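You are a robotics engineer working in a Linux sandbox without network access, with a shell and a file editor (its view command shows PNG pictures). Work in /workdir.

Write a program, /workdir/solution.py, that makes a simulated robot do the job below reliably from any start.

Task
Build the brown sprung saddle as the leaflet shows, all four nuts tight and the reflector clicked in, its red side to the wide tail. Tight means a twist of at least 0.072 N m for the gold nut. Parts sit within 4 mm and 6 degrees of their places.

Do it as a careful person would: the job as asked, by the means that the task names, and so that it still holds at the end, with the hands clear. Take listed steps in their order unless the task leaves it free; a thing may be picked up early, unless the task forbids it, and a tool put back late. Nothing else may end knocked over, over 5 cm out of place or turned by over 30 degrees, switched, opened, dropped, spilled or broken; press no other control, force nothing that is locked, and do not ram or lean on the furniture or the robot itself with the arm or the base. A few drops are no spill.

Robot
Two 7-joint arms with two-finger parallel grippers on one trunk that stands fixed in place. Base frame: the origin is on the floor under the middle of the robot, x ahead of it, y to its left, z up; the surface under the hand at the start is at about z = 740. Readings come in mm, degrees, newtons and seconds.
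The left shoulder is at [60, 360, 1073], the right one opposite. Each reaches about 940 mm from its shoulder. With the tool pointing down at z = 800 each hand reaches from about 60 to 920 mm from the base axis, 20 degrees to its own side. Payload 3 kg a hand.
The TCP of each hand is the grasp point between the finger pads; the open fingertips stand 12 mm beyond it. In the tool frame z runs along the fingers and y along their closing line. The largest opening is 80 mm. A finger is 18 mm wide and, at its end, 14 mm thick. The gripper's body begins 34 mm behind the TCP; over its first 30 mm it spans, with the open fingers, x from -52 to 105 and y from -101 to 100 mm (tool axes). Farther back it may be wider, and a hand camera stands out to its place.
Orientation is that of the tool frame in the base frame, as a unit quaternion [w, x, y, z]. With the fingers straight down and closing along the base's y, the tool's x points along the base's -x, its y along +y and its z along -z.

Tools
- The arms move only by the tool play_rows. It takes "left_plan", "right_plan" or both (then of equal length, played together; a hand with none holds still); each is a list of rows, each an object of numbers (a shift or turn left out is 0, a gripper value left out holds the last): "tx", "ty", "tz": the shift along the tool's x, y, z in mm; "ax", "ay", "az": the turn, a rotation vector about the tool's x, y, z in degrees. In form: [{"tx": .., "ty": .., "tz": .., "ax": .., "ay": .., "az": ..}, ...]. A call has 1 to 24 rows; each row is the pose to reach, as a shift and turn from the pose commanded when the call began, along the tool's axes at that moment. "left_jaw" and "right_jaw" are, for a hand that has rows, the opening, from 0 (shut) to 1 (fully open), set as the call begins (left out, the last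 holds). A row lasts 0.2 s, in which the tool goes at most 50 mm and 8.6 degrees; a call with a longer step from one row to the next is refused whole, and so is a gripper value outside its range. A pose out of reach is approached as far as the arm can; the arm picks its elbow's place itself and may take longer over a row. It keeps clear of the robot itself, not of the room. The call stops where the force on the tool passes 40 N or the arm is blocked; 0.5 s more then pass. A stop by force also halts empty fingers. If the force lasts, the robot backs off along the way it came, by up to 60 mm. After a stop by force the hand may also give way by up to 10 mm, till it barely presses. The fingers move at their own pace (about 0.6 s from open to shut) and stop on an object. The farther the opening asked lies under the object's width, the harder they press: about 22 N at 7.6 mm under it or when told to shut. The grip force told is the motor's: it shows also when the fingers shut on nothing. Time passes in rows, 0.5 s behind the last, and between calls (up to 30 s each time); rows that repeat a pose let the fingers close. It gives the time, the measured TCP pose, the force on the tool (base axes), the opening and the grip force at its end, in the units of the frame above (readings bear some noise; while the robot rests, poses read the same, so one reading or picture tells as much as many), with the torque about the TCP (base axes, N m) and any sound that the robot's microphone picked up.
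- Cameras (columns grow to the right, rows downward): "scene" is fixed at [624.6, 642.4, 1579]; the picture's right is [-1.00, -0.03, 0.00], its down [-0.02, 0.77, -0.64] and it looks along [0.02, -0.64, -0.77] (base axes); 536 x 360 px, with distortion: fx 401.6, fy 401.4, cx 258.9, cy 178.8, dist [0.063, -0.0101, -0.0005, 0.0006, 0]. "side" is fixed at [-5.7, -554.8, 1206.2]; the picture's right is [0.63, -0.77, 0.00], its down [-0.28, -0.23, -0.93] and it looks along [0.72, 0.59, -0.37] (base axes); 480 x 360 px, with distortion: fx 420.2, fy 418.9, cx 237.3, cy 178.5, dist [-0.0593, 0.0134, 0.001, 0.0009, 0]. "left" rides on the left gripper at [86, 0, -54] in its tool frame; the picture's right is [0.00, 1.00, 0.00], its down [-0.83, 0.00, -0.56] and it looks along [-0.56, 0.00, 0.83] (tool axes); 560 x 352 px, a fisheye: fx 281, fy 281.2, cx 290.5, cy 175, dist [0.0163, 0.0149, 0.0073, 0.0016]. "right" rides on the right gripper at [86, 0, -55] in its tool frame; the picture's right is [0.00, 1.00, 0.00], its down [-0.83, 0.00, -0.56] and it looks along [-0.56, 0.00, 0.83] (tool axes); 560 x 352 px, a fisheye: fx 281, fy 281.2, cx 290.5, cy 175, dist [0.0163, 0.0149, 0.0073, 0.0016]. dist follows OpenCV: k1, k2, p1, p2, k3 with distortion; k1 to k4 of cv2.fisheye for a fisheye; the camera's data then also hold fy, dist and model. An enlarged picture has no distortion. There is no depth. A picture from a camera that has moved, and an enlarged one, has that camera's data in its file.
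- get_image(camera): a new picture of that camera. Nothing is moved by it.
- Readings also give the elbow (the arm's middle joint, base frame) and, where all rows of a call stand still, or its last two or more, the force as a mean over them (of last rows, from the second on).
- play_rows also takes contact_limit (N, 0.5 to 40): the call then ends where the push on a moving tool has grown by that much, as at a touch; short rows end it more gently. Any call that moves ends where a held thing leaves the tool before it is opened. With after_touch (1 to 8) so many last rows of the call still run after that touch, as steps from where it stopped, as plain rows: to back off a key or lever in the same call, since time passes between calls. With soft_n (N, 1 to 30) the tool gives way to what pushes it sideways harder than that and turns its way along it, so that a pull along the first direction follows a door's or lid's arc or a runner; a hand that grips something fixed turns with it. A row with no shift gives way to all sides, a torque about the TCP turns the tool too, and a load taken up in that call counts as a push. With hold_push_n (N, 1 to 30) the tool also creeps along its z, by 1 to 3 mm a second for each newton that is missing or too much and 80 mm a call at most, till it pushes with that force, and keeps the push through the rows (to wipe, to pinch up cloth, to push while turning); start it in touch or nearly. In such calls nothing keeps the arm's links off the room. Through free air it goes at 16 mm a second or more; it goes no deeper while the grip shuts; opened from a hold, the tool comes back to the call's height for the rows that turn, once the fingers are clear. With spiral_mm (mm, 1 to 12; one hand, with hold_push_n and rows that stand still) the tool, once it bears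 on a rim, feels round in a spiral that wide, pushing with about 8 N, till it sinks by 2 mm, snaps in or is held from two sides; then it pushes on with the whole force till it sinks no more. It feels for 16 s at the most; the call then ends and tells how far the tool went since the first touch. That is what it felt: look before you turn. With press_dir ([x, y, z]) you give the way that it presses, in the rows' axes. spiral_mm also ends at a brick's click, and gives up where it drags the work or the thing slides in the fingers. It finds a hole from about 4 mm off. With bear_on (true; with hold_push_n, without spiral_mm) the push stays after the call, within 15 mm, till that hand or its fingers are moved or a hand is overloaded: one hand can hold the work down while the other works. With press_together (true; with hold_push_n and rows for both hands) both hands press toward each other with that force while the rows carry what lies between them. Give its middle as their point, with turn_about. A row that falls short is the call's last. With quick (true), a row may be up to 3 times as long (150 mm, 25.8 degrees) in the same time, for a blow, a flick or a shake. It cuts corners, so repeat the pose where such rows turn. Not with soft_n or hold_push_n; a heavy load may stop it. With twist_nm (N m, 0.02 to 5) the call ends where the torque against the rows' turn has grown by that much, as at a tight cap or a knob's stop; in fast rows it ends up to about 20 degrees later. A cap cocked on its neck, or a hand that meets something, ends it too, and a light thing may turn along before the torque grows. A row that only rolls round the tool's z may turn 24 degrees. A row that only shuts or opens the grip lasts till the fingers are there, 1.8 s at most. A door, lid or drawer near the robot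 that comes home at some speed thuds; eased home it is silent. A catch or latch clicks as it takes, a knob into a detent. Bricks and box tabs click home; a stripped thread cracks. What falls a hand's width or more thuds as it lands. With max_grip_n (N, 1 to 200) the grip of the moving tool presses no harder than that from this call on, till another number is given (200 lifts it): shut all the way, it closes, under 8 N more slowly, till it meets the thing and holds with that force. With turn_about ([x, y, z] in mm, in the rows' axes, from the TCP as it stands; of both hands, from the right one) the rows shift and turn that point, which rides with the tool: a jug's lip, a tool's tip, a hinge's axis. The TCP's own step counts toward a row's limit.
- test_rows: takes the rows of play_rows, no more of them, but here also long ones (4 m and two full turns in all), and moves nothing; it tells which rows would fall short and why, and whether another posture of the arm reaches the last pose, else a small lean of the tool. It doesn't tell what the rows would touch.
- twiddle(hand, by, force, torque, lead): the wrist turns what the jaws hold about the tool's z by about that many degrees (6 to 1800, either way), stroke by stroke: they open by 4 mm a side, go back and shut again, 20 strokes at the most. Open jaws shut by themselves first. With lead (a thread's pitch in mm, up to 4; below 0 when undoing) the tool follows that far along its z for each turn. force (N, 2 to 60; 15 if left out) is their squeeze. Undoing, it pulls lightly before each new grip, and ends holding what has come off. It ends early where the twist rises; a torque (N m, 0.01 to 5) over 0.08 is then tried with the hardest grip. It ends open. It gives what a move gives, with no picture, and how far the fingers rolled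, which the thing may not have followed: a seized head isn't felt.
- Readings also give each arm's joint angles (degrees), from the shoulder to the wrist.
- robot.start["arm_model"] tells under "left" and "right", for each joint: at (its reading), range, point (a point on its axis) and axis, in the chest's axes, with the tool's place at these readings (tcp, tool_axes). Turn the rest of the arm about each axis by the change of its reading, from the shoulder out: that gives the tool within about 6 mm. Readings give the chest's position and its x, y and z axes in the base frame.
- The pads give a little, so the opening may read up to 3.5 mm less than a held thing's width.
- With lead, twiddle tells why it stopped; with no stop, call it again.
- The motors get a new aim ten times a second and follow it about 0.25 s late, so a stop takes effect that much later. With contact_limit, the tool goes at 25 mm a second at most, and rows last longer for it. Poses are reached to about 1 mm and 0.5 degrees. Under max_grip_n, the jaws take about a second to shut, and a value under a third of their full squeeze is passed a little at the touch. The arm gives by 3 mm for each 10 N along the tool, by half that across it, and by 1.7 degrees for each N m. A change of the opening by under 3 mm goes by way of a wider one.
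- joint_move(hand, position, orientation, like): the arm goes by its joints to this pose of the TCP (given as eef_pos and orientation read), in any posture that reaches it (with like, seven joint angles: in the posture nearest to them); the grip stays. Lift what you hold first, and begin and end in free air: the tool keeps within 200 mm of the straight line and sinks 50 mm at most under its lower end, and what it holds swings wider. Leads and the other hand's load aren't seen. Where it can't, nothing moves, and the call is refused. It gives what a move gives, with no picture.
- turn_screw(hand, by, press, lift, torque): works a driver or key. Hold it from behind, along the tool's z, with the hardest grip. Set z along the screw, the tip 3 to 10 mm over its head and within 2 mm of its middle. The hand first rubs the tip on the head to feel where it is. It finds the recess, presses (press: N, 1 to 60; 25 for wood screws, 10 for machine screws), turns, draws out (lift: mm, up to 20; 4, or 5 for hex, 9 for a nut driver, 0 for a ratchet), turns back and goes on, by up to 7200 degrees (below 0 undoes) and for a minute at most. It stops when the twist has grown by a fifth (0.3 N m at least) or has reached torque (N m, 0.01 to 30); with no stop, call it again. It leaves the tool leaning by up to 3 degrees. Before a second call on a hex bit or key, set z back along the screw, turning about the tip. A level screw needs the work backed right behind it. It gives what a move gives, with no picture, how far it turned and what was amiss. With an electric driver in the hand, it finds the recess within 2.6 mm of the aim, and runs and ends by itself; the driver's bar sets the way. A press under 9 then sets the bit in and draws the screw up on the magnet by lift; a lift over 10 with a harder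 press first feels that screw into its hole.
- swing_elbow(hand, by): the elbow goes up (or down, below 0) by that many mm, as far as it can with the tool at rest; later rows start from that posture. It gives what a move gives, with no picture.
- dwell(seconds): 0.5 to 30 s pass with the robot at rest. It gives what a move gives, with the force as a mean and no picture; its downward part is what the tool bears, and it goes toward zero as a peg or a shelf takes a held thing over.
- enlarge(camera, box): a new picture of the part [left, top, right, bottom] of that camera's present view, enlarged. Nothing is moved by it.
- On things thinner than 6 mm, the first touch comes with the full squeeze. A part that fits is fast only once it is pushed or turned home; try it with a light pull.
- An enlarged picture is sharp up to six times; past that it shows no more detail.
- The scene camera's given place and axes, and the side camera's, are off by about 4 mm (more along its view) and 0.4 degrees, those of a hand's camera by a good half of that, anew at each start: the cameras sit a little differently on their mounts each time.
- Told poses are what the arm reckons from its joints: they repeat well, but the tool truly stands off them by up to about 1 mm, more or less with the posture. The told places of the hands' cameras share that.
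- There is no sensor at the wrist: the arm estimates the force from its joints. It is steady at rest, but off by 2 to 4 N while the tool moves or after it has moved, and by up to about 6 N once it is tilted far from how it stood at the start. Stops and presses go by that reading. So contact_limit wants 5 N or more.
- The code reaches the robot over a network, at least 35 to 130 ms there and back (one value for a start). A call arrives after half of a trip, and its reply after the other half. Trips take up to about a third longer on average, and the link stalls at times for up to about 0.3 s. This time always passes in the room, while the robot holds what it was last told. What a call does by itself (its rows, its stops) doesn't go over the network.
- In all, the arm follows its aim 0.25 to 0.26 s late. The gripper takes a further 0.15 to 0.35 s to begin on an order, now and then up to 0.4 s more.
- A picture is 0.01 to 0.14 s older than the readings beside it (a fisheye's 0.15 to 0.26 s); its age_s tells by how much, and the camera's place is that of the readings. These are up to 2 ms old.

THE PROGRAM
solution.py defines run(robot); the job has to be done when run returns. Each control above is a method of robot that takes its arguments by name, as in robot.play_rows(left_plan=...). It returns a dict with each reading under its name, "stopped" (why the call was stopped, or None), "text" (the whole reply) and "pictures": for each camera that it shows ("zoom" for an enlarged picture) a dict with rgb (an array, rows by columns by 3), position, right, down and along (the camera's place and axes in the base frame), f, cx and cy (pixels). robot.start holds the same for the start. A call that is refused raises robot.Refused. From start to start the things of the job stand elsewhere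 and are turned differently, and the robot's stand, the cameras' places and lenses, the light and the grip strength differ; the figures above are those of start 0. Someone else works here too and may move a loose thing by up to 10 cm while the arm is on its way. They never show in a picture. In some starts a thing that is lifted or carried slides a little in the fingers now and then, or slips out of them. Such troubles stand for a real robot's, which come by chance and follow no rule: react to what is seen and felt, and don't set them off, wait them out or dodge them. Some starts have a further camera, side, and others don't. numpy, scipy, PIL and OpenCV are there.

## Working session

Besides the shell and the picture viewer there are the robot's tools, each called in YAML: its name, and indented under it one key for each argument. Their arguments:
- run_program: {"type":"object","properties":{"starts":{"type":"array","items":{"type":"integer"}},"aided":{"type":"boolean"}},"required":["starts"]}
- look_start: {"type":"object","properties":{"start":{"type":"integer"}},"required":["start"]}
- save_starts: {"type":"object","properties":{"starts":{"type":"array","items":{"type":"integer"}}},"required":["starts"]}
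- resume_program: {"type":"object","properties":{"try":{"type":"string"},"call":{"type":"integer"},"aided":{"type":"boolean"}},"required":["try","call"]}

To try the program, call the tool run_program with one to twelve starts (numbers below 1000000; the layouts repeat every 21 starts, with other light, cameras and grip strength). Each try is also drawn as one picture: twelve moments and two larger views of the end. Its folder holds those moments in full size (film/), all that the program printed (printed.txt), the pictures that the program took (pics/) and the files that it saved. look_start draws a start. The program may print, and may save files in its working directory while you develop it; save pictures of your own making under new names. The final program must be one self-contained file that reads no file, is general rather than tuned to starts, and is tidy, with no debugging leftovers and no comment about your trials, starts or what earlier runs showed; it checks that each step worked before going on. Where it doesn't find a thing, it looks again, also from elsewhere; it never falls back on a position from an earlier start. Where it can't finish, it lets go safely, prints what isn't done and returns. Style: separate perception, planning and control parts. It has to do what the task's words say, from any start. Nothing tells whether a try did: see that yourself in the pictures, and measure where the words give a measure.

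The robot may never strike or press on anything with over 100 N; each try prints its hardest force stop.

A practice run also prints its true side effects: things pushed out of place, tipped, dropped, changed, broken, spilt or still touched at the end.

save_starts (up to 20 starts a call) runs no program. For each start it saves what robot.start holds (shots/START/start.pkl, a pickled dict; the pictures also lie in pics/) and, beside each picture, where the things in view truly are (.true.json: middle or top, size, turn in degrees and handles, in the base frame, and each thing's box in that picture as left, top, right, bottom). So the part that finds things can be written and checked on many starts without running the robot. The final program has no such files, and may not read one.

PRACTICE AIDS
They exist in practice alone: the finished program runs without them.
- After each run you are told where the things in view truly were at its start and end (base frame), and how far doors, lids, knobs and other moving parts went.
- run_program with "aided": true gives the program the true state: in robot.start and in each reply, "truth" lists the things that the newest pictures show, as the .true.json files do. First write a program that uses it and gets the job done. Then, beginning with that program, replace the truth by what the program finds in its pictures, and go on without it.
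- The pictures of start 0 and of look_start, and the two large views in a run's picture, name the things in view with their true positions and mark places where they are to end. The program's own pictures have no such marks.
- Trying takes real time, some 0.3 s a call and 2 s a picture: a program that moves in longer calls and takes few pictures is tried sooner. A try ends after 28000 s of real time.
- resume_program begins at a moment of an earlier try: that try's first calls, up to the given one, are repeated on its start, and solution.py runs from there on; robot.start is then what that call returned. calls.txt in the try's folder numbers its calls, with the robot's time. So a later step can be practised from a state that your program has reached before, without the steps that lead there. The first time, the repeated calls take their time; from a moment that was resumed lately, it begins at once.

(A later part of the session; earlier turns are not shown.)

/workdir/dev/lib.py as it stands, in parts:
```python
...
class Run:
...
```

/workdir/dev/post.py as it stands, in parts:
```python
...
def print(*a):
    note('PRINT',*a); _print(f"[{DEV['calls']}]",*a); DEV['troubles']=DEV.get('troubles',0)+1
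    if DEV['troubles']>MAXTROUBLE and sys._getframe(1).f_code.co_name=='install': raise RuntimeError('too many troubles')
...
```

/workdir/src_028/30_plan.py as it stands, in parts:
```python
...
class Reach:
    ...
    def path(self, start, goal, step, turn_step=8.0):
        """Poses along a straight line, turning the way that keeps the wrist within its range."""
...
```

```bash
cd /workdir && cat src/42_crew.py && sed -n 1,220p src/44_job.py
```

```text
class Crew:
    """Gets the two arms about, one at a time, and keeps the scene up to date with what they see."""

    def __init__(self, robot):
        self.robot = robot
        self.arms = [Arm(robot, "left"), Arm(robot, "right")]
        self.scene = None
        self.shunned = []  # tool poses that have come to nothing
        self.surveys = 0

    def _go(self, arm, goal, opening=None, rest=0):
        for attempt in range(3):
            if arm.is_wound_up() and (attempt or not arm.held):
                arm.unwind()
            corners = plan_route(arm, goal, self.scene.relief()) if self.scene else [goal]
            if arm.follow(corners, opening, rest):
                return
        self.shunned.append(goal)
        raise Trouble(f"the {arm.name} arm could not get to its place")

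    def travel(self, arm, goal, opening=None, rest=0):
        for other in self.arms:
            if other is not arm:
                self.park(other)
        arm.parked = False
        self._go(arm, goal, opening, rest)

    def park(self, arm):
        if not arm.parked:
            self._go(arm, arm.reach.parking, None if arm.held else WIDEST)
            arm.parked = True

    def withdraw(self, arm):
        """Lifts the hand clear of everything, gently at first."""
        rise = lacking(arm, arm.aim, self.scene.relief())[0]
        if rise > 0:
            top = arm.reach.pulled_in(raised(arm.aim, rise + 1))
            arm.play([raised(arm.aim, min(rise, step)) for step in (2, 6, 12, 20, 32)] + arm.reach.path(
                raised(arm.aim, min(rise, 32)), top, 25))

    def views_of(self, target, radius, preferred=None):
        """Two close views of a place."""
        relief = self.scene.relief()
        plans = {arm: plan_vantage(arm, target, radius, relief, self.shunned) for arm in self.arms}
        arm = min(plans, key=lambda arm: plans[arm][1] + arm.parked + 4 * (arm is not preferred))
        if plans[arm][1] >= NEVER:
            raise Trouble("no hand can look there")
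        views = []
        for tool in plans[arm][0]:
            self.travel(arm, tool, WIDEST, rest=2)
            views.append(arm.look(around(target, radius)))
        return views

    def views_over(self, arm, tool, rise, targets):
        """Two views of some places and of what the fingers hold, from over a tool pose."""
        points, views = np.vstack([around(target, 21) for target in targets]), []
        for side in plan_sighting(arm, self.scene, tool, rise, targets):
            self.travel(arm, side, None if arm.held else WIDEST, rest=2)
            held = carry(arm.aim @ arm.held.at, arm.held.kind.bulk.corners()) if arm.held else points
            views.append(arm.look(np.vstack([points, held + 6, held - 6])))
        return views

    def find_work(self):
        """Finds the saddle and the leaflet, and learns how the hands' cameras sit."""
        views = [View(told(picture), picture) for picture in self.robot.start["pictures"].values()]
        fixed = [name for name in self.robot.start["pictures"] if name not in ("left", "right")]
        for arm in self.arms:
            self.park(arm)
        pictures = [self.robot.get_image(camera=name)["pictures"][name] for name in fixed]
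        room = [View(told(picture), picture) for picture in pictures]
        saddle = find_saddle(views + room, TABLE_TOP)
        for arm, place in itertools.product(self.arms, ((400, 200, 1200), (550, 100, 1200))):
            if saddle is None:
                self.travel(arm, pose(np.multiply(place, (1, arm.reach.side, 1))) @ DOWN, rest=2)
                views.append(arm.look(box=SURVEY_BOX))
                saddle = find_saddle(views[-2:], TABLE_TOP)
        if saddle is None:
            raise Trouble("the saddle is not to be seen")
        self.scene = Scene(saddle, find_leaflet(room, saddle))
        views = self._sweep()
        for least in (0.42, 0.36, 0.3):
            close = self.views_of(self.scene.saddle[:3, 3] + (-20, 0, 35), 105)
            fit = max((fit_saddle(self.scene, close, play) for play in (5, 10)), key=lambda fit: fit.support)
            if fit.support > least:
                self.scene = Scene(fit.at, self.scene.leaflet if self.scene.leaflet is not None else find_leaflet(views, fit.at))
                return self._chart(views)
            self.shunned += [arm.aim for arm in self.arms]
            saddle = find_saddle(views + close, TABLE_TOP)
            self.scene = self.scene if saddle is None else Scene(saddle, self.scene.leaflet)
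        raise Trouble("the saddle's studs are not to be seen")

    def _sweep(self):
        views = []
        for arm in sorted(self.arms, key=lambda arm: arm.parked):
            for tool in survey_poses(arm.reach, self.scene.board, self.surveys):
                self.travel(arm, aloft(arm, tool, self.scene.relief()), WIDEST, rest=2)
                if arm.mount is MOUNT:
                    arm.calibrate()
                views.append(arm.look(box=SURVEY_BOX))
        self.surveys += 1
        return views

    def _chart(self, views):
        scene = self.scene
        scene.take_in(spot_parts(scene, views, scene.board[:3, 3] + (20, 0, 0), (280, 470), decoys=scene.decoys))

    def survey(self, kind):
        """Looks over the whole work place for a kind that is lacking; it may have been taken for one that looks alike."""
        for part in self.scene.loose:
            part.close &= part.kind is kind or part.kind.look != kind.look
        self._chart(self._sweep())

    def inspect(self, part, arm):
        """Looks closely at where a part is thought to be; returns the parts that lie there now."""
        scene, place = self.scene, part.at[:3, 3]
        radius = part.kind.radius + (35 if part.support else 90)
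        views = self.views_of(place, radius, arm)
        scene.loose.remove(part)
        found = spot_parts(scene, views, place, (radius + 30, radius + 30), [refit(part, views, scene.screens())])
        near = [other for other in found if distance(other.at, part.at) < radius - other.kind.radius]
        close = [settled(other, views, scene.screens(*scene.at_place_of(other))) for other in near]
        for other in close:
            other.close = True
        scene.take_in([other for other in found if other not in near] + close)
        if part.support and not part.close and not scene.at_place_of(part):
            scene.decoys.append(part)
        return [other for other in close if other in scene.loose]


class Builder(Crew):
    """Carries the leaflet's steps out."""

    def install(self, kind, seat):
        """Gets a part of this kind onto its seat, trying anew when something goes wrong; tells whether it did."""
        for _ in range(8):
            try:
                self.recover()
                part = self.scene.on(kind, seat) or self.bring(kind, seat)
                if kind is NUT:
                    self.tighten(part)
                return True
            except (Trouble, self.robot.Refused) as trouble:
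                print(f"{kind.name}: {trouble}")
                if isinstance(trouble, Slip):
                    self.scene.loose.append(self.scene.fallen(trouble.part))
        return False

    def recover(self):
        """Leaves both hands empty and clear of everything."""
        for arm in self.arms:
            self.withdraw(arm)
            if arm.held:
                self.put_down(arm, spare_places(self.scene, arm.held.kind, self.scene.relief()))

    def bring(self, kind, seat):
        for _ in range(4):
            part, pick = self.choose(kind, seat)
            self.pick_up(part, pick)
            if pick.spare is None:
                return self.set_on(pick.arm, seat)
            self.put_down(pick.arm, [pick.spare])
        raise Trouble("no grip suits its seat")

    def choose(self, kind, seat):
        """A loose part of this kind that has just been seen closely, and the way to pick it up."""
        scene, first_survey, stuck = self.scene, self.surveys, []
        for looks in range(18):
            least = np.interp(looks + 5 * (self.surveys - first_survey), (1, 12), (kind.sure, kind.doubtful))
            lead, arm = self.likeliest(kind, seat, least, stuck)
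            if lead is not None:
                least = kind.doubtful if lead.laid else least
                seen = [part for part in self.inspect(lead, arm) if part.kind is kind and part.support > least]
                for part in sorted(seen, key=lambda part: -part.support):
                    pick = plan_pick(self.arms, scene, part, seat, self.shunned)
                    if pick:
                        return part, pick
                stuck += [part for part in seen if not self.drag(part)]
            elif self.surveys < first_survey + 3:
                self.survey(kind)
            else:
                break
        scene.decoys.clear()
        raise Trouble("none is to be found where a hand can take it")

    def likeliest(self, kind, seat, least, stuck):
        """The loose part that is most worth a close look in the search for a kind, and the arm that might take it."""
        leads = [(2 * NEVER, None, None)]
        for part in self.scene.loose:
            if part.kind is kind and (part.support > least or not part.close) and part not in stuck:
                pick = plan_pick(self.arms, self.scene, part, seat, self.shunned)
                doubt = 20 * (part.support > 0 and not self.scene.is_credible(part)) - 40 * (part.support or kind.sure)
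                leads.append((min(pick.cost if pick else NEVER, 12) + doubt, part, pick and pick.arm))
            elif part.kind.look == kind.look and not part.close and self.scene.has_too_many(part.kind):
                leads.append((NEVER + part.support, part, None))
        return min(leads, key=lambda lead: lead[0])[1:]

    def drag(self, part):
        """Slides a part toward a place where it can be gripped; tells whether there was a way to try that."""
        scene, drag = self.scene, plan_drag(self.arms, self.scene, part, self.shunned)
        if drag is None:
            return False
        arm = drag.arm
        self.shunned.append(drag.tool)
        self.travel(arm, arm.reach.pulled_in(aloft(arm, drag.tool, scene.relief())), drag.opening, rest=4)
        arm.follow([raised(drag.tool, arm.aim[2, 3] - drag.tool[2, 3])])
        start = raised(drag.tool, 4 * drag.hooked)
        if arm.ease(start) or arm.ease(start):
            if drag.hooked:
                arm.ease(raised(drag.tool, -5), 7)
                start = raised(drag.tool, min(arm.at[2, 3] - drag.tool[2, 3] - 1.5, 0))
            arm.play([start] + arm.reach.path(start, shifted(start, drag.shift), 5), contact_limit=25)
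            part.at = shifted(part.at, (arm.at - start)[:3, 3] * (0.8, 0.8, 0))
        part.support, part.close = 0.0, False
        self.withdraw(arm)
        return True

    def pick_up(self, part, pick):
        arm, kind, scene = pick.arm, part.kind, self.scene
        self.travel(arm, arm.reach.pulled_in(aloft(arm, pick.tool, scene.relief())), WIDEST, rest=2)
        view = arm.look(around(pick.at[:3, 3], kind.radius + 15))
        now = fit_part(kind, pick.at, [view], scene.screens(part), (1.5, 1.5, 0.3), 1, 1.5)
        if now.support < min(0.7 * part.support, 1.4 * kind.doubtful):
            part.support, part.close = 0.0, False
            self.shunned.append(pick.tool)
            raise Trouble("it is not to be seen where it was")
        tool = shifted(pick.tool, np.clip((now.at - pick.at)[:3, 3], -2, 2))
        arm.play([raised(tool, arm.aim[2, 3] - tool[2, 3])], pick.opening)
        if not arm.ease(tool):
            arm.ease(tool)
        if arm.at[2, 3] > tool[2, 3] + 2:
            self.shunned.append(tool)
            raise Trouble("the fingers met something on their way down")
        arm.set_jaws(0)
        if not gripped(arm.width, pick.width, 1 + pick.excess):
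            arm.set_jaws(pick.opening)
            self.shunned.append(tool)
            raise Trouble("the fingers did not close on it as they should")
        scene.loose.remove(part)
        arm.held, arm.span = Part(kind, inverse(pick.grip)), pick.width
        self.withdraw(arm)

    def let_go(self, arm):
        """Takes the push off the held part, opens the fingers and lifts them away; returns where the part was left."""
        at, arm.held = arm.at @ arm.held.at, None
        arm.play([raised(arm.aim, max(0.0, arm.at[2, 3] - arm.aim[2, 3]))], arm.width + GAPE - 1)
        return at

    def put_down(self, arm, places):
        """Sets the held part down at the first of the places that suits, or else as it is held."""
        kind, relief = arm.held.kind, self.scene.relief()
        turns = ((place, plan_setting(arm, place, relief, any_turn)) for any_turn in (kind.turns, True) for place in places)
        place = next((place @ turn for place, turn in turns if turn is not None), None)
        if place is None:
            place = pose(places[0][:3, 3] if places else self.scene.fallen(Part(kind, arm.aim)).at[:3, 3],
                         (arm.aim @ arm.held.at)[:3, :3])
        tool = place @ inverse(arm.held.at)
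        self.travel(arm, aloft(arm, tool, relief))
        if not arm.ease(raised(tool, -4)):
            arm.ease(raised(tool, -4))
        part = Part(kind, self.let_go(arm))
        part.laid = True
        self.scene.loose.append(part)
        self.withdraw(arm)

    def line_up(self, arm, seat):
        """Looks at the held part and its seat together; returns the tool's pose that brings the one onto the other."""
        scene, kind = self.scene, arm.held.kind
        for _ in range(3):
            turn = plan_setting(arm, scene.saddle @ seat, scene.relief_for(seat), kind.turns, FIRST_STROKE if kind is NUT else 0)
            if turn is None:
                break
            planned = scene.saddle @ seat @ turn @ inverse(arm.held.at)
            views = self.views_over(arm, planned, kind.entry + CRUISE, carry(scene.saddle, kind.landmarks(seat)))
            arm.held = fit_held(arm.held, [arm.own(view) for view in views])
            fit = fit_saddle(scene, views)
            if fit.support > 0.25:
                scene.saddle = fit.at
            tool = seating_pose(arm.held, planned, scene.saddle @ seat)
            if (fit.support > 0.25 and arm.held.support > kind.doubtful and distance(tool, planned) < 6
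                    and twist_between(tool, planned) < 6):
                return tool
        raise Trouble("it cannot be lined up with its seat")

    def set_on(self, arm, seat):
        """Lowers the held part onto its seat and leaves it there."""
        scene, kind = self.scene, arm.held.kind
        goal = pose((*seat[:2, 3], THREAD_START)) if kind is NUT else seat
        for _ in range(4):
            tool = self.line_up(arm, goal)
            arm.follow([raised(tool, arm.aim[2, 3] - tool[2, 3])])
            if self.lower(arm, tool):
                break
            arm.ease(raised(arm.aim, tool[2, 3] + kind.entry + 3 - arm.aim[2, 3]), 20)
            self.withdraw(arm)
        else:
            raise Trouble("it does not go down onto its seat")
        if kind is NUT:
            return self.start_thread(arm, goal)
        clicked, part = kind.clicks and "snap" in arm.heard, Part(kind, inverse(scene.saddle) @ self.let_go(arm))
        scene.fitted.append(part)
        self.withdraw(arm)
        if not clicked:
            self.confirm(arm, part, seat)
        part.at = seat
        return part

    @staticmethod
    def lower(arm, tool):
        """Presses the held part down to where the tool's pose puts it; tells whether it came there."""
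        kind = arm.held.kind
        for force in kind.presses:
            arm.ease(raised(tool, -kind.overshoot), force)
            if "snap" in arm.heard if kind.clicks else arm.at[2, 3] - tool[2, 3] < kind.slack:
                return True
        return arm.at[2, 3] - tool[2, 3] < kind.slack

    def confirm(self, arm, part, seat):
        """Makes sure that a part which has been let go sits on its seat."""
        scene, kind = self.scene, part.kind
        place = scene.saddle @ part.at
        place[2, 3] = (scene.saddle @ seat)[2, 3]
        arm.follow([arm.aim], WIDEST)
        view = arm.look(around(place[:3, 3], kind.radius + 15))
        seen = fit_part(kind, place, [view], scene.screens(part), (1, 1, 1.5), 1.5, 3)
        if not is_seated(seen, scene.saddle @ seat):
            views = self.views_of(place[:3, 3], kind.radius + 40, arm)
            scene.saddle = fit_saddle(scene, views).at
            seen = fit_placed(kind, place, views, scene.screens(part), range(0, int(kind.entry) + 1, 7))
        if not is_seated(seen, scene.saddle @ seat):
            scene.fitted.remove(part)
            scene.loose.append(seen if seen.support > kind.doubtful else scene.fallen(seen))
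            raise Trouble("it does not sit on its seat")

    def start_thread(self, arm, goal):
        """Gives the held nut, which touches its stud, a first stroke and lets go of it."""
        scene = self.scene
        axis = arm.aim @ arm.held.at
        turn = spin(heading((inverse(scene.saddle) @ axis)[:3, 0]))
        arm.play([raised(arm.aim, -0.7)])
        turned = arm.screw(pose(axis[:3, 3]), FIRST_STROKE, 8, PITCH)
        nut = Part(NUT, goal @ turn @ screwed(turned), arm.held.support)
        self.let_go(arm)
        scene.fitted.append(nut)
        self.withdraw(arm)
        return nut

    def tighten(self, nut):
```

```bash
cd /workdir && ls runs/029_start46 && head -c 1500 runs/029_start46/calls.txt && echo && grep -n "screw" runs/029_start62/dev.txt | tail -40 && sed -n 240,256p src/12_things.py && cat dev/build.py | head -60
```

```text
calls.txt
dev.txt
film
film.png
log.pkl
pics
printed.txt
solution.py
1 2.6 s play_rows
2 4.1 s play_rows
3 4.2 s get_image
4 4.4 s get_image
5 16.6 s play_rows
6 16.8 s enlarge
7 17.1 s enlarge
8 19.1 s play_rows
9 19.2 s enlarge
10 21.4 s play_rows
11 21.5 s enlarge
12 24.9 s play_rows
13 27.1 s play_rows
14 27.2 s enlarge
15 27.4 s enlarge
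16 29.4 s play_rows
17 29.6 s enlarge
18 31.8 s play_rows
19 31.9 s enlarge
20 34.7 s play_rows
21 34.8 s enlarge
22 36.7 s play_rows
23 36.9 s enlarge
24 68.9 s play_rows
25 69.0 s enlarge
26 71.0 s play_rows
27 71.1 s enlarge
28 92.3 s play_rows
29 92.4 s enlarge
30 93.9 s play_rows
31 96.0 s play_rows
32 97.8 s play_rows
33 99.7 s play_rows
34 102.3 s play_rows
35 102.5 s enlarge
36 104.2 s play_rows
37 104.4 s enlarge
38 112.0 s play_rows
39 116.9 s play_rows
40 118.3 s play_rows
41 120.2 s play_rows
42 121.7 s play_rows
43 121.8 s enlarge
44 126.6 s play_rows
45 129.5 s play_rows
46 129.7 s enlarge
47 131.6 s play_rows
48 131.8 s enlarge
49 150.6 s play_rows
50 150.7 s enlarge
51 152.1 s play_rows
52 154.2 s play_rows
53 155.9 s play_rows
54 157.9 s play_rows
55 162.2 s play_rows
56 162.4 s enlarge
57 164.1 s play_rows
58 164.2 s enlarge
59 172.2 s play_rows
60 177.1 s play_rows
61 178.4 s play_rows
62 180.4 s play_rows
63 182.0 s play_rows
64 182.2 s enlarge
65 188.1 s play_rows
66 191.6 s play_rows
67 191.7 s enlarge
68 193.7 s play_rows
69 193.8 s enlarge
70 214.5 s play_rows
71 214.6 s enlarge
72 216.0 s play_rows
73 218.1 s play_rows
74 219.8 s play_rows
75 221.7 s play_rows
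76 226.4 s play_rows

423:[562 1182s]    screw 60 step 7.5 got 60 T 0.12 F [-1.3, 1.8, 1.0] w 12.3 off [ 0.  -0.2 -0. ]
426:[565 1187s]    screw 60 step 7.5 got 20 T 0.2 F [-1.4, 0.0, 1.3] w 12.6 off [0. 0. 0.]
432:[575 1200s]    screw 60 step 4 got 7 T 0.15 F [0.2, 1.9, 0.2] w 12.6 off [0. 0. 0.]
448:[595 1239s]    screw 120 step 8 got 120 T -0.09 F [-1.0, 2.0, 3.7] w 12.3 off [-0.1  0.5  0.9]
453:[606 1259s]    screw 60 step 18 got 60 T 0.2 F [-0.2, 3.2, -0.1] w 12.3 off [ 0.3  0.1 -0. ]
455:[609 1263s]    screw 60 step 18 got 60 T -0.15 F [1.1, 0.8, 0.6] w 12.3 off [ 0.4 -0.3 -0.3]
457:[612 1268s]    screw 60 step 18 got 60 T -0.04 F [3.3, -0.1, -0.1] w 12.3 off [ 0.7  0.1 -0.2]
459:[615 1273s]    screw 60 step 18 got 60 T 0.08 F [3.9, 1.7, 0.9] w 12.3 off [ 0.5 -0.2 -0. ]
461:[618 1278s]    screw 60 step 18 got 60 T 0.04 F [4.7, -1.0, -0.7] w 12.3 off [ 1.  -0.7 -0. ]
463:[621 1283s]    screw 60 step 18 got 60 T 0.02 F [2.9, -2.0, -0.3] w 12.3 off [ 1.3 -0.9 -0.6]
468:[631 1298s]    screw 60 step 18 got 60 T 0.08 F [1.2, 1.1, 1.0] w 12.3 off [ 0.4 -0.5 -0.1]
470:[634 1302s]    screw 60 step 18 got 60 T 0.11 F [-0.4, 0.9, 2.6] w 12.3 off [0.5 0.3 0.1]
472:[637 1306s]    screw 60 step 18 got 60 T 0.08 F [-0.5, 2.0, 0.4] w 12.3 off [ 0.2  0.1 -0. ]
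474:[640 1311s]    screw 60 step 18 got 60 T -0.03 F [-1.4, 0.8, 0.3] w 12.3 off [ 0.5 -0.2 -0.6]
476:[643 1315s]    screw 60 step 18 got 60 T 0.1 F [0.3, 1.9, 0.2] w 12.3 off [ 0.6 -0.2 -0.2]
478:[646 1320s]    screw 60 step 18 got 60 T 0.0 F [-1.4, 2.9, -1.4] w 12.3 off [0.4 0.3 0.1]
483:[656 1335s]    screw 60 step 18 got 60 T 0.06 F [-0.7, 2.9, 0.3] w 12.3 off [0.7 0.3 0.1]
485:[659 1339s]    screw 60 step 18 got 60 T -0.01 F [1.5, 3.1, -0.7] w 12.3 off [ 0.7  0.5 -0.2]
487:[662 1343s]    screw 60 step 18 got 60 T 0.1 F [-1.3, 2.7, -0.6] w 12.3 off [ 0.4  0.4 -0.4]
489:[665 1348s]    screw 60 step 18 got 60 T 0.03 F [-0.9, 1.5, -0.8] w 12.3 off [ 0.5  0.1 -0.7]
491:[668 1352s]    screw 60 step 18 got 60 T 0.06 F [0.0, 2.0, -0.4] w 12.3 off [ 0.4  0.4 -0.5]
493:[671 1356s]    screw 60 step 18 got 60 T 0.06 F [1.0, -1.2, -0.8] w 12.3 off [ 0.5 -0.  -0.4]
498:[681 1372s]    screw 60 step 8 got 60 T 0.09 F [-2.0, 0.5, 0.0] w 12.3 off [-0.  -0.2 -0.1]
500:[684 1378s]    screw 60 step 8 got 60 T 0.01 F [-1.6, 1.7, 0.3] w 12.3 off [-0.2  0.4  0. ]
502:[687 1384s]    screw 60 step 8 got 60 T 0.11 F [-1.5, 1.2, -1.1] w 12.3 off [-0.1 -0.   0.2]
504:[690 1390s]    screw 60 step 8 got 60 T 0.19 F [-1.1, -0.4, 1.2] w 12.3 off [-0.  -0.3  0.1]
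506:[693 1396s]    screw 60 step 8 got 60 T 0.09 F [-1.7, -0.2, -0.7] w 12.3 off [-0.   0.3  0.6]
508:[696 1402s]    screw 60 step 8 got 60 T 0.04 F [-1.4, 2.0, -0.3] w 12.3 off [-0.1 -0.4  0.6]
513:[706 1418s]    screw 60 step 8 got 60 T 0.09 F [-1.8, 1.5, 0.1] w 12.3 off [0.4 0.2 0.3]
515:[709 1425s]    screw 60 step 8 got 60 T 0.18 F [3.0, 0.1, 0.6] w 12.3 off [ 0.1 -0.4  0.4]
517:[712 1431s]    screw 60 step 8 got 60 T 0.04 F [0.0, 0.7, 0.4] w 12.3 off [0.3 0.4 0.4]
519:[715 1437s]    screw 60 step 8 got 60 T 0.07 F [-1.4, 1.4, -0.6] w 12.3 off [0.1 0.3 0.8]
521:[718 1443s]    screw 60 step 8 got 60 T 0.0 F [-0.3, 1.0, -1.4] w 12.3 off [0.1 0.1 0.7]
523:[721 1449s]    screw 60 step 8 got 60 T -0.01 F [-0.3, 0.6, 2.5] w 12.3 off [ 0.4 -0.   1. ]
528:[731 1465s]    screw 60 step 8 got 60 T -0.03 F [-1.9, 0.3, -1.0] w 12.3 off [-0.4 -0.5 -0.2]
530:[734 1471s]    screw 60 step 7.5 got 60 T -0.01 F [-1.1, 0.9, -0.7] w 12.3 off [-0.1 -0.6  0.1]
532:[737 1477s]    screw 60 step 7.5 got 60 T 0.09 F [-2.3, 0.6, 1.1] w 12.3 off [ 0.  -0.5  0.7]
534:[740 1484s]    screw 60 step 7.5 got 60 T 0.18 F [-1.7, 0.6, 1.4] w 12.3 off [-0.4 -0.3  0.8]
537:[743 1489s]    screw 60 step 7.5 got 13 T 0.11 F [-0.9, 1.0, -1.8] w 12.3 off [0. 0. 0.]
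543:[753 1505s]    screw 60 step 4 got 5 T -0.01 F [0.2, 3.0, -0.1] w 12.3 off [0. 0. 0.]
    look, entry, turns, wobble, whirl, faintest, sure = YELLOW, 8, 24, 3, 15, 0.08, 0.4
    echoes = [spin(turn) @ tipped(flip) for turn in (0, 20, 40) for flip in (0, 180)]
    presses, overshoot, slack = (8, 8), 5.0, 2.0

    def __init__(self):
        holds = []
        for turn in range(0, 360, 15):
            off_flats = abs(wrapped(turn, 60))
            width, cost = 13.0 * np.cos(np.radians(30 - off_flats)) / np.cos(np.radians(30)), 7 * (off_flats > 0)
            holds += grips(width, [turn], both_ways(7, 14, 21, 28, 35, 42), [(-0.9, 0, 0, cost), (0.5, 0, 0, cost + 4)], 0.25)
        super().__init__("nut", nut_shape(), 8.7, [((0, 0, 0), 4), ((0, 180, 0), 4)], holds, [(x, y, NUT_SEAT) for x, y in STUDS])

    def variants(self, rest):
        return [spin(0), spin(30)]


class Reflector(Kind):
"""build.py [dev] [stop=N] [resume=RUNDIR:CALL] [extra=FILE]"""
import sys,glob,pickle,base64,zlib
opt=dict((a.split('=')+[''])[:2] for a in sys.argv[1:])
s=''.join(open(f).read() for f in sorted(glob.glob('/workdir/src/*.py')))
if opt:
    s+='\n\n'+open('/workdir/dev/frozen.py').read()+open('/workdir/dev/post.py').read()
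    if 'stop' in opt: s+=f"STOP_AT={opt['stop']}\n"
    if 'max' in opt: s+=f"MAXTROUBLE={opt['max']}\n"
    if 'resume' in opt:
        d,c=opt['resume'].split(':'); S=pickle.load(open(d+'/log.pkl','rb'))['checks'][int(c)]
        s+=f"RESUME={base64.b64encode(zlib.compress(pickle.dumps(S)))!r}\nRESUME_CALL={c}\n"
    if 'extra' in opt: s+=open(opt['extra']).read()
compile(s,'solution.py','exec')
open('/workdir/solution.py','w').write(s); print(len(s.split('\n')),'lines')
```

```bash
cd /workdir && cat dev/post.py | head -150; grep -o "grip[^,]*" runs/029_start46/dev.txt | head -3
```

```text
import pickle,time,sys,traceback,base64,zlib
np.set_printoptions(precision=1,suppress=True,linewidth=200)
DEV=dict(calls=0,t=0.,truth=[],log=[],moves=[],text=[],depth=0,checks={})
NAMES={'wide coil spring':WIDE_SPRING,'slim coil spring':SLIM_SPRING,'large spring cap':LARGE_CAP,'small spring cap':SMALL_CAP,'rail frame':RAIL,'gold nut':NUT,'tail reflector':REFLECTOR}
def note(*a): DEV['text'].append(f"[{DEV['calls']} {DEV['t']:.0f}s] "+' '.join(map(str,a)))
_print=print
def print(*a):
    note('PRINT',*a); _print(f"[{DEV['calls']}]",*a); DEV['troubles']=DEV.get('troubles',0)+1
    if DEV['troubles']>MAXTROUBLE and sys._getframe(1).f_code.co_name=='install': raise RuntimeError('too many troubles')
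MAXTROUBLE=5
_hs=hand_shape
def hand_shape(o):
    s=_hs(o); _HANDS[id(s)]=o; return s
class Spy:
    def __init__(s,r): s._r=r; s.start=r.start; s.Refused=r.Refused
    def __getattr__(s,name):
        def call(**kw):
            r=getattr(s._r,name)(**kw)
            if DEV['calls']>1700: raise RuntimeError('too many calls')
            DEV['calls']+=1; DEV['t']=r.get('time',DEV['t'])
            if r.get('truth') and name in('enlarge','get_image'): DEV['truth']=r['truth']
            extra=[l for l in r['text'].split('\n') if not l.startswith(('stops so far','left_','right_','chest','time')) and 'joints allow a turn' not in l] if name=='play_rows' else []
            if r.get('stopped') or extra: note('    reply',[e[:150] for e in extra],r.get('stopped') if r.get('stopped') not in extra else '',{k:v for k,v in kw.items() if 'plan' not in k})
            DEV['moves'].append((DEV['calls'],name,{k:(v[-1],len(v)) if 'plan' in k else v for k,v in kw.items()},{k:v for k,v in r.items() if k not in('pictures','text','truth')}))
            return r
        return call
def vs_truth(kind,at):
    T=[t for t in DEV['truth'] if NAMES.get(t['name']) is kind]
    if not T: return ''
    c=at[:3,3]+(at[:3,:3]@[-2.5,0,6] if kind is RAIL else 0); t=min(T,key=lambda t:np.linalg.norm(c-t['centre']))
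    y=f" dyaw {wrapped(heading(at[:3,0])-t['yaw']-90,60 if kind is NUT else 360):.0f}" if kind in(RAIL,NUT,REFLECTOR) else ''
    return f" err {c-t['centre']} truetilt {t['tilt']}{y}"
def show(p,T=np.eye(4)): return f"{p.kind.name} {(T@p.at)[:3,3]} tilt {angle((T@p.at)[:3,2],UP):.0f} sup {p.support:.2f}{vs_truth(p.kind,T@p.at)}"
def tool_text(arm,T): return f"{arm.name} lean {angle(T[:3,2],-UP):.0f} turn {sum(arm.reach.turn(T)):.0f} str {arm.reach.stretch(T):.0f}"
def spy(name,say):
    f=globals()[name]
    def g(*a,**k):
        if DEV['depth']: return f(*a,**k)
        args=freeze(a); DEV['depth']+=1; t0=time.process_time()
        try: r=f(*a,**k)
        finally: DEV['depth']-=1
        DEV['log'].append(dict(f=name,by=sys._getframe(1).f_code.co_name,call=DEV['calls'],args=args,out=freeze(r),truth=DEV['truth']))
        note(f"#{len(DEV['log'])-1} {name}/{DEV['log'][-1]['by']} {time.process_time()-t0:.0f}s",say(r,*a)); return r
    globals()[name]=g
def saddle_text(r,sc,*a):
    t=[t for t in DEV['truth'] if t['name']=='brown saddle']
    return f"moved {(r.at-sc.saddle)[:3,3]} {rotvec(r.at@inverse(sc.saddle))[2]:.1f} sup {r.support:.2f} n {len(r.weights)}"+(f" err {r.at[:3,3]-t[0]['centre']-[0,0,5]} yaw {rotvec(r.at)[2]:.1f}/{t[0]['yaw']+90}" if t else '')
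spy('find_saddle',lambda r,*a:None if r is None else f"{r[:3,3]} {rotvec(r)}")
spy('find_leaflet',lambda r,*a:None if r is None else f"{r[:3,3]} {rotvec(r)}")
spy('find_mount',lambda r,*a:f"{(r.at-MOUNT)[:3,3]} sup {r.support:.2f}")
spy('spot_parts',lambda r,*a:''.join('\n        '+show(p) for p in r))
spy('polished',lambda r,p,*a:show(r)+f" moved {(r.at-p.at)[:3,3]}")
spy('fit_part',lambda r,k,g,*a:show(r)+f" moved {(r.at-g)[:3,3]}")
spy("fit_placed",lambda r,k,g,*a:show(r)+f" moved {(r.at-g)[:3,3]}")
spy('fit_saddle',saddle_text)
spy('fit_held',lambda r,h,*a:f"moved {(r.at-h.at)[:3,3]} axis {rotvec(swing(h.at[:3,2],r.at[:3,2]))} "+show(r,DEV['arm'].at))
spy('plan_pick',lambda r,arms,sc,p,*a:f"{p.at[:3,3]} "+('NONE' if r is None else f"cost {r.cost:.1f} {tool_text(r.arm,r.tool)} griplean {angle(r.grip[:3,2],-UP):.0f} skew {twist_between(r.tool,r.at@r.grip):.0f} spare {r.spare is not None}"))
spy('plan_strokes',lambda r,arms,sc,n,*a:f"nut z {n.at[2,3]:.2f} "+('NONE' if r is None else f"sweep {r.sweep} cost {r.cost:.1f} {tool_text(r.arm,sc.saddle@n.at@r.grip)}"))
if 'plan_drag' in globals(): spy('plan_drag',lambda r,*a:'NONE' if r is None else f"{tool_text(r.arm,r.tool)} open {r.opening} hooked {r.hooked} slopes {np.degrees(np.arcsin(r.tool[2,:2]))} by {r.shift} cost {r.cost:.1f}")
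def after(cls,name,say):
    f=getattr(cls,name)
    def g(self,*a,**k):
        r=f(self,*a,**k); s=say(r,self,*a)
        if s: note('  ',s)
        return r
    setattr(cls,name,g)
_look=Arm.look
def look(self,*a,**k):
    DEV['arm']=self; aim=self.aim; v=_look(self,*a,**k); tool=v.frame@inverse(self.mount)
    DEV['moves'].append((DEV['calls'],'look',self.name,dict(aim=aim,tool=tool,at=self.at))); return v
Arm.look=look
def last(arm,key): return [m for m in DEV['moves'] if m[1]=='play_rows'][-1][3][arm.name+'_'+key]
after(Arm,'ease',lambda r,s,goal,*a:f"ease {r} short {(s.at-goal)[:3,3]} F {last(s,'contact_force')} w {s.width}")
after(Arm,'set_jaws',lambda r,s,o:f"jaws {s.width} grip {last(s,'grip_force')} F {last(s,'contact_force')} off {(s.at-s.aim)[:3,3]}" if o==0 else '')
after(Arm,'screw',lambda r,s,ax,by,step,*a:f"screw {by} step {step} got {r:.0f} T {last(s,'torque')[2]} F {last(s,'contact_force')} w {s.width} off {(s.at-s.aim)[:3,3]}" if by>0 or r!=by else '')
after(Arm,'unwind',lambda r,s:f'UNWOUND {s.joints} off {(s.at-s.reach.parking)[:3,3]}')
_install=Builder.install
def install(self,kind,seat):
    DEV['checks'][DEV['calls']]=freeze(dict(scene=self.scene,arms=self.arms,shunned=self.shunned,surveys=self.surveys))
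    note('=========',kind.name,seat[:3,3])
    if STOP_AT is not None and KINDS.index(kind)>=STOP_AT: return False
    return _install(self,kind,seat)
Builder.install=install
STOP_AT=None; RESUME=None; EXTRA=None
_find=Builder.find_work
def find_work(self):
    if RESUME is None: return _find(self)
    S=thaw(pickle.loads(zlib.decompress(base64.b64decode(RESUME))))
    for arm,old in zip(self.arms,S.pop('arms')): vars(arm).update(vars(old))
    vars(self).update(S)
    if EXTRA: EXTRA(self)
Builder.find_work=find_work
_run=run
def run(robot):
    if RESUME is not None:
        DEV['calls']=RESUME_CALL
        pics={n:robot.get_image(camera=n)['pictures'][n] for n in('left','right')}; DEV['calls']+=2
        robot.start['pictures']=pics; robot.start['arm_model']={n:{'point':[[60,y,0]]} for n,y in(('left',360),('right',-360))}
        robot.start.setdefault('chest position',[0,0,1073.])
    try: _run(Spy(robot))
    except Exception: note(traceback.format_exc()); _print(traceback.format_exc()[-700:])
    finally:
        open('dev.txt','w').write('\n'.join(DEV['text'])+'\n')
        pickle.dump(dict(log=DEV['log'],moves=DEV['moves'],pics=PICS,checks=DEV['checks']),open('log.pkl','wb'))
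        _print('calls',DEV['calls'],'time',DEV['t'])
griplean 0 skew 0 spare False
griplean 0 skew 0 spare False
griplean 0 skew 0 spare False
```

```bash
cd /workdir && for d in runs/0[12]*_start*; do [ -f $d/dev.txt ] && echo "$(basename $d | sed 's/.*start//') $(grep -o 'jaws [0-9.]* grip [0-9.]*' $d/dev.txt | awk '{print $4}' | sort -n | awk '{a[NR]=$1} END{print a[int(NR/2)+1]}')"; done | sort -k2 -n | uniq | awk '{printf "%s:%s  ",$1,$2}'; echo; grep -h "twist" runs/029_start62/dev.txt | head -8 | cut -c1-330
```

```text
10:  2:  42:  40:21.9  0:22.0  14:22.0  16:22.0  44:22.0  58:22.0  51:23.9  46:24.0  60:24.0  62:24.0  11:25.0  57:25.0  8:25.9  45:26.0  8:26.0  43:27.0  26:28.0  49:28.0  24:28.1  13:29.0  31:29.0  61:29.0  47:29.1  2:32.0  1:33.9  12:34.0  59:34.0  78:34.0  1:34.1  21:35.0  50:35.0  63:35.0  21:35.4  4:36.0  10:36.8  10:37.0  18:37.0  53:37.0  56:37.0  10:37.2  20:38.0  5:38.0  19:38.1  5:38.1  55:39.0  3:40.0  6:40.0  3:40.2  17:40.9  7:40.9  17:41.0  48:41.0  7:41.0  9:41.1  54:42.0  15:44.0  52:44.0  
[334 773s]     reply ['stopped in row 3 (right hand): the torque grew by the amount asked; the commanded pose is now the measured one']  {'twist_nm': 0.2}
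[413 940s]     reply ['stopped in row 12 (right hand): the torque grew by the amount asked; the commanded pose is now the measured one']  {'twist_nm': 0.2}
[423 954s]     reply ['stopped in row 3 (right hand): the torque grew by the amount asked; the commanded pose is now the measured one']  {'twist_nm': 0.2}
[565 1187s]     reply ['stopped in row 5 (right hand): the torque grew by the amount asked; the commanded pose is now the measured one']  {'twist_nm': 0.2}
[575 1200s]     reply ['stopped in row 3 (right hand): the torque grew by the amount asked; the commanded pose is now the measured one']  {'twist_nm': 0.2}
[743 1489s]     reply ['stopped in row 3 (right hand): the torque grew by the amount asked; the commanded pose is now the measured one']  {'twist_nm': 0.2}
[753 1505s]     reply ['stopped in row 3 (right hand): the torque grew by the amount asked; the commanded pose is now the measured one']  {'twist_nm': 0.2}
```

```bash
cd /workdir && cp -r src src_029 && sed -n 1,30p src/12_things.py && sed -n 1,82p src/00_head.py && grep -n "class Reflector" -A40 src/12_things.py && python3 - <<'E'
import sys; sys.path.insert(0,'dev')
from lib import *
R=Run('029_start58'); print(sorted(R.checks))
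E
```

```text
# The saddle's frame lies on its white floor, with x toward the nose; the board's frame coincides with it at the start.
TABLE_TOP = 740.0  # in the base frame
TABLE, BOARD, STUD_TOP, SOCKET = -90.0, -78.0, 67.0, -108.0
STUDS = [(-60.0, 55.0), (-60.0, -55.0), (58.0, 33.0), (58.0, -33.0)]
PITCH, THREAD_START, NUT_SEAT = 1.25, 70.6, 63.0  # a nut's middle when it meets its stud, and when it is home
BOARD_SLAB = block((-160, 160), (-360, 360), (TABLE, BOARD))
HALF_OUTLINE = [(-145, 12), (-138, 42), (-120, 72), (-100, 90), (-60, 109), (-25, 115), (10, 110), (50, 96), (100, 72),
                (130, 52), (141, 34), (143, 12)]
OUTLINE = np.array([(x, -y, 0.0) for x, y in HALF_OUTLINE] + [(x, y, 0.0) for x, y in HALF_OUTLINE[::-1]])


def shell_shape(rim_kind=-1):
    """The saddle's body with its brown rim."""
    rim = OUTLINE - 10.5 * unit(np.cross(np.roll(OUTLINE, -1, 0) - np.roll(OUTLINE, 1, 0), UP))
    layers = [OUTLINE * share + z * UP for share, z in ((0.97, -2), (1.0, -18), (0.88, -50), (0.55, -75))]
    return Shape(6).body(np.vstack(layers)).wire(np.vstack([rim, rim[:1]]), 10.5, rim_kind)


def studs_shape():
    """What stands on the saddle's floor: the four studs on their bosses, and the reflector's socket."""
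    shape = Shape(1.5)
    for stud, boss in zip(STUDS, (15.4, 15.4, 11.15, 11.15)):
        shape.body(lathe([(4, 8), (4, STUD_TOP - 1.6), (3, STUD_TOP)], 16, stud), ANY, keep=lambda m: m[2] > 9)
        shape.body(lathe([(boss, 0), (boss, 4.1), (boss - 2.7, 8)], 24, stud), ANY, ANY, keep=lambda m: m[2] > 4)
    shape.body(block((SOCKET - 7.2, SOCKET + 7.2), (-16.3, 16.3), (0, 10)), ANY, ANY, keep=lambda m: m[2] > 9)
    return shape.line(block((SOCKET - 4.35, SOCKET + 4.35), (-13.3, 13.3), (10,))[[0, 2, 3, 1]], UP, DARK)


"""Builds the sprung saddle: springs, caps, rail frame, nuts and reflector, in the leaflet's order.

The file has four parts: the shapes of the things, perception, planning and control.
Lengths are in mm and angles in degrees; poses are 4 x 4 matrices in the robot's base frame.
"""
import copy
import functools
import itertools

import cv2
import numpy as np
from scipy.spatial import ConvexHull
from scipy.spatial.transform import Rotation

UP = np.array([0.0, 0.0, 1.0])
DOWN = np.diag([-1.0, 1.0, -1.0, 1.0])  # a tool that points down and closes along y


def unit(v):
    v = np.asarray(v, float)
    return v / np.maximum(np.linalg.norm(v, axis=-1, keepdims=True), 1e-9)


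def pose(at=(0, 0, 0), turn=(0, 0, 0)):
    """The pose at a place, turned by a rotation vector or a rotation matrix."""
    T = np.eye(4)
    T[:3, :3] = turn if np.ndim(turn) == 2 else Rotation.from_rotvec(turn, degrees=True).as_matrix()
    T[:3, 3] = at
    return T


def spin(degrees):
    return pose(turn=(0, 0, degrees))


def tipped(degrees):
    return pose(turn=(0, degrees, 0))


def inverse(T):
    return np.linalg.inv(T)


def carry(T, points):
    """Points given in the frame T, expressed in T's parent frame."""
    return np.asarray(points, float) @ T[:3, :3].T + T[:3, 3]


def shifted(T, by):
    return pose(by) @ T


def rotvec(T):
    return Rotation.from_matrix(T[:3, :3]).as_rotvec(degrees=True)


def angle(a, b):
    return float(np.degrees(np.arccos(np.clip(unit(a) @ unit(b), -1, 1))))


def heading(v):
    return float(np.degrees(np.arctan2(v[1], v[0])))


def wrapped(degrees, period=360.0):
    return (degrees + period / 2) % period - period / 2


def distance(A, B):
    return float(np.linalg.norm(A[:3, 3] - B[:3, 3]))


def twist_between(A, B):
    return float(np.linalg.norm(rotvec(inverse(A) @ B)))


def swing(a, b):
    """The smallest turn that brings direction a onto direction b."""
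    axis = np.cross(a, b)
    if np.linalg.norm(axis) < 1e-9:
        axis = np.cross(a, [0.6, 0.8, 0.1])
    return pose(turn=unit(axis) * angle(a, b))
256:class Reflector(Kind):
257-    look, entry, whirl, sure, false_peaks, runner_up = DARK, 10, 12, 0.5, 10, 0.0
258-    echoes = [pose((x, y, z)) for x, y, z in np.vstack([np.zeros(3), 4 * np.eye(3), -4 * np.eye(3)])]
259-    skews, stands = [(roll, 0, yaw) for roll in both_ways(8, 15, 21, 26, 31) for yaw in both_ways(14, 22, 30)][1:], (0, 1, 2)
260-    presses, overshoot, slack, clicks = (18, 24), 9.0, 1.5, True
261-
262-    def __init__(self):
263-        leans = both_ways(10, 20, 30, 38, 45, 52)
264-        shallow = [(*hold, aside, cost) for *hold, cost in ((8, 1, 1.5), (13, 3, 3), (12, 1, 3)) for aside in (5, -5)]
265-        holds = (grips(55.6, (0, 180), leans, [(9, 9, 0, 0), (13, 5, 0, 1.5)] + shallow)
266-                 + grips(55.6, (0, 180), both_ways(40.5, 42.5)[1:], shallow)
267-                 + grips(55.6, (0, 180), both_ways(64, 77, 90, 103, 116, 128)[1:], [(6, 2.5, 0, 0)] + shallow[:2])
268-                 + grips(11.5, (90, 270), leans, [(9, 9, 0, 3), (14, 5, 0, 4)])
269-                 + [(shifted(grip, (0, end, 0)), width, cost) for end in (-26, 26)
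270-                    for grip, width, cost in grips(11.5, (90, 270), both_ways(*range(5, 46, 5)), [(15, 2, 0, 7)])]
271-                 + [(tipped(side) @ grip, width, cost) for side in (90, -90) for grip, width, cost
272-                    in grips(40, (90, 270), both_ways(10, 20, 30, 40), [(0, 2.5, 0, 2), (0, 0, 0, 4)])])
273-        super().__init__("reflector", reflector_shape(), 22, [((0, 0, 0), 20), ((0, 90, 0), 5.5), ((0, -90, 0), 6)], holds,
274-                         [(SOCKET, 0, 20)])
275-        self.steepest = np.minimum(0.55, 15.6 / self.widths)
276-
277-    def variants(self, rest):
278-        """It can stand on any of its narrow sides; seen aslant, or with its shadow beside it, it then charts like a lying one."""
279-        rolled = [pose((0, 0, rise), (roll, 0, 0)) for roll, rise in ((37, 3), (-37, 3), (90, 8), (-90, 8), (180, 0))]
280-        stances = [pose((x, 0, 0)) for x in both_ways(8)] * (rest < 2) + rolled * (rest == 0)
281-        standing = [inverse(self.rests[rest]) @ self.rests[0] @ stance @ spin(turn) for stance in stances for turn in (0, 180)]
282-        return standing + [pose(turn=(turn, 0, 0)) for turn in (0, 180)] * (rest > 0)
283-
284-    def support(self, fit):
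285-        """Any straight dark edge bears its long sides out, so its ends have to show as well."""
286-        return min(fit.support, 1.1 * fit.support_facing(fit.at[:3, 1]))
287-
288-    def landmarks(self, seat):
289-        return [(SOCKET, -9, 10), (SOCKET, 9, 10)]
290-
291-
292-WIDE_SPRING, SLIM_SPRING = Spring("wide spring", 21.4, STUDS[:2]), Spring("slim spring", 17.0, STUDS[2:])
293-LARGE_CAP, SMALL_CAP = Cap("large cap", 21.4, 14.0, STUDS[:2]), Cap("small cap", 17.0, 10.2, STUDS[2:])
294-RAIL, NUT, REFLECTOR = Rail(), Nut(), Reflector()
295-KINDS = [WIDE_SPRING, SLIM_SPRING, LARGE_CAP, SMALL_CAP, RAIL, NUT, REFLECTOR]  # in the leaflet's order
[23, 43, 81, 101, 121, 141, 162, 183, 203, 234, 369, 491, 684, 876]
```

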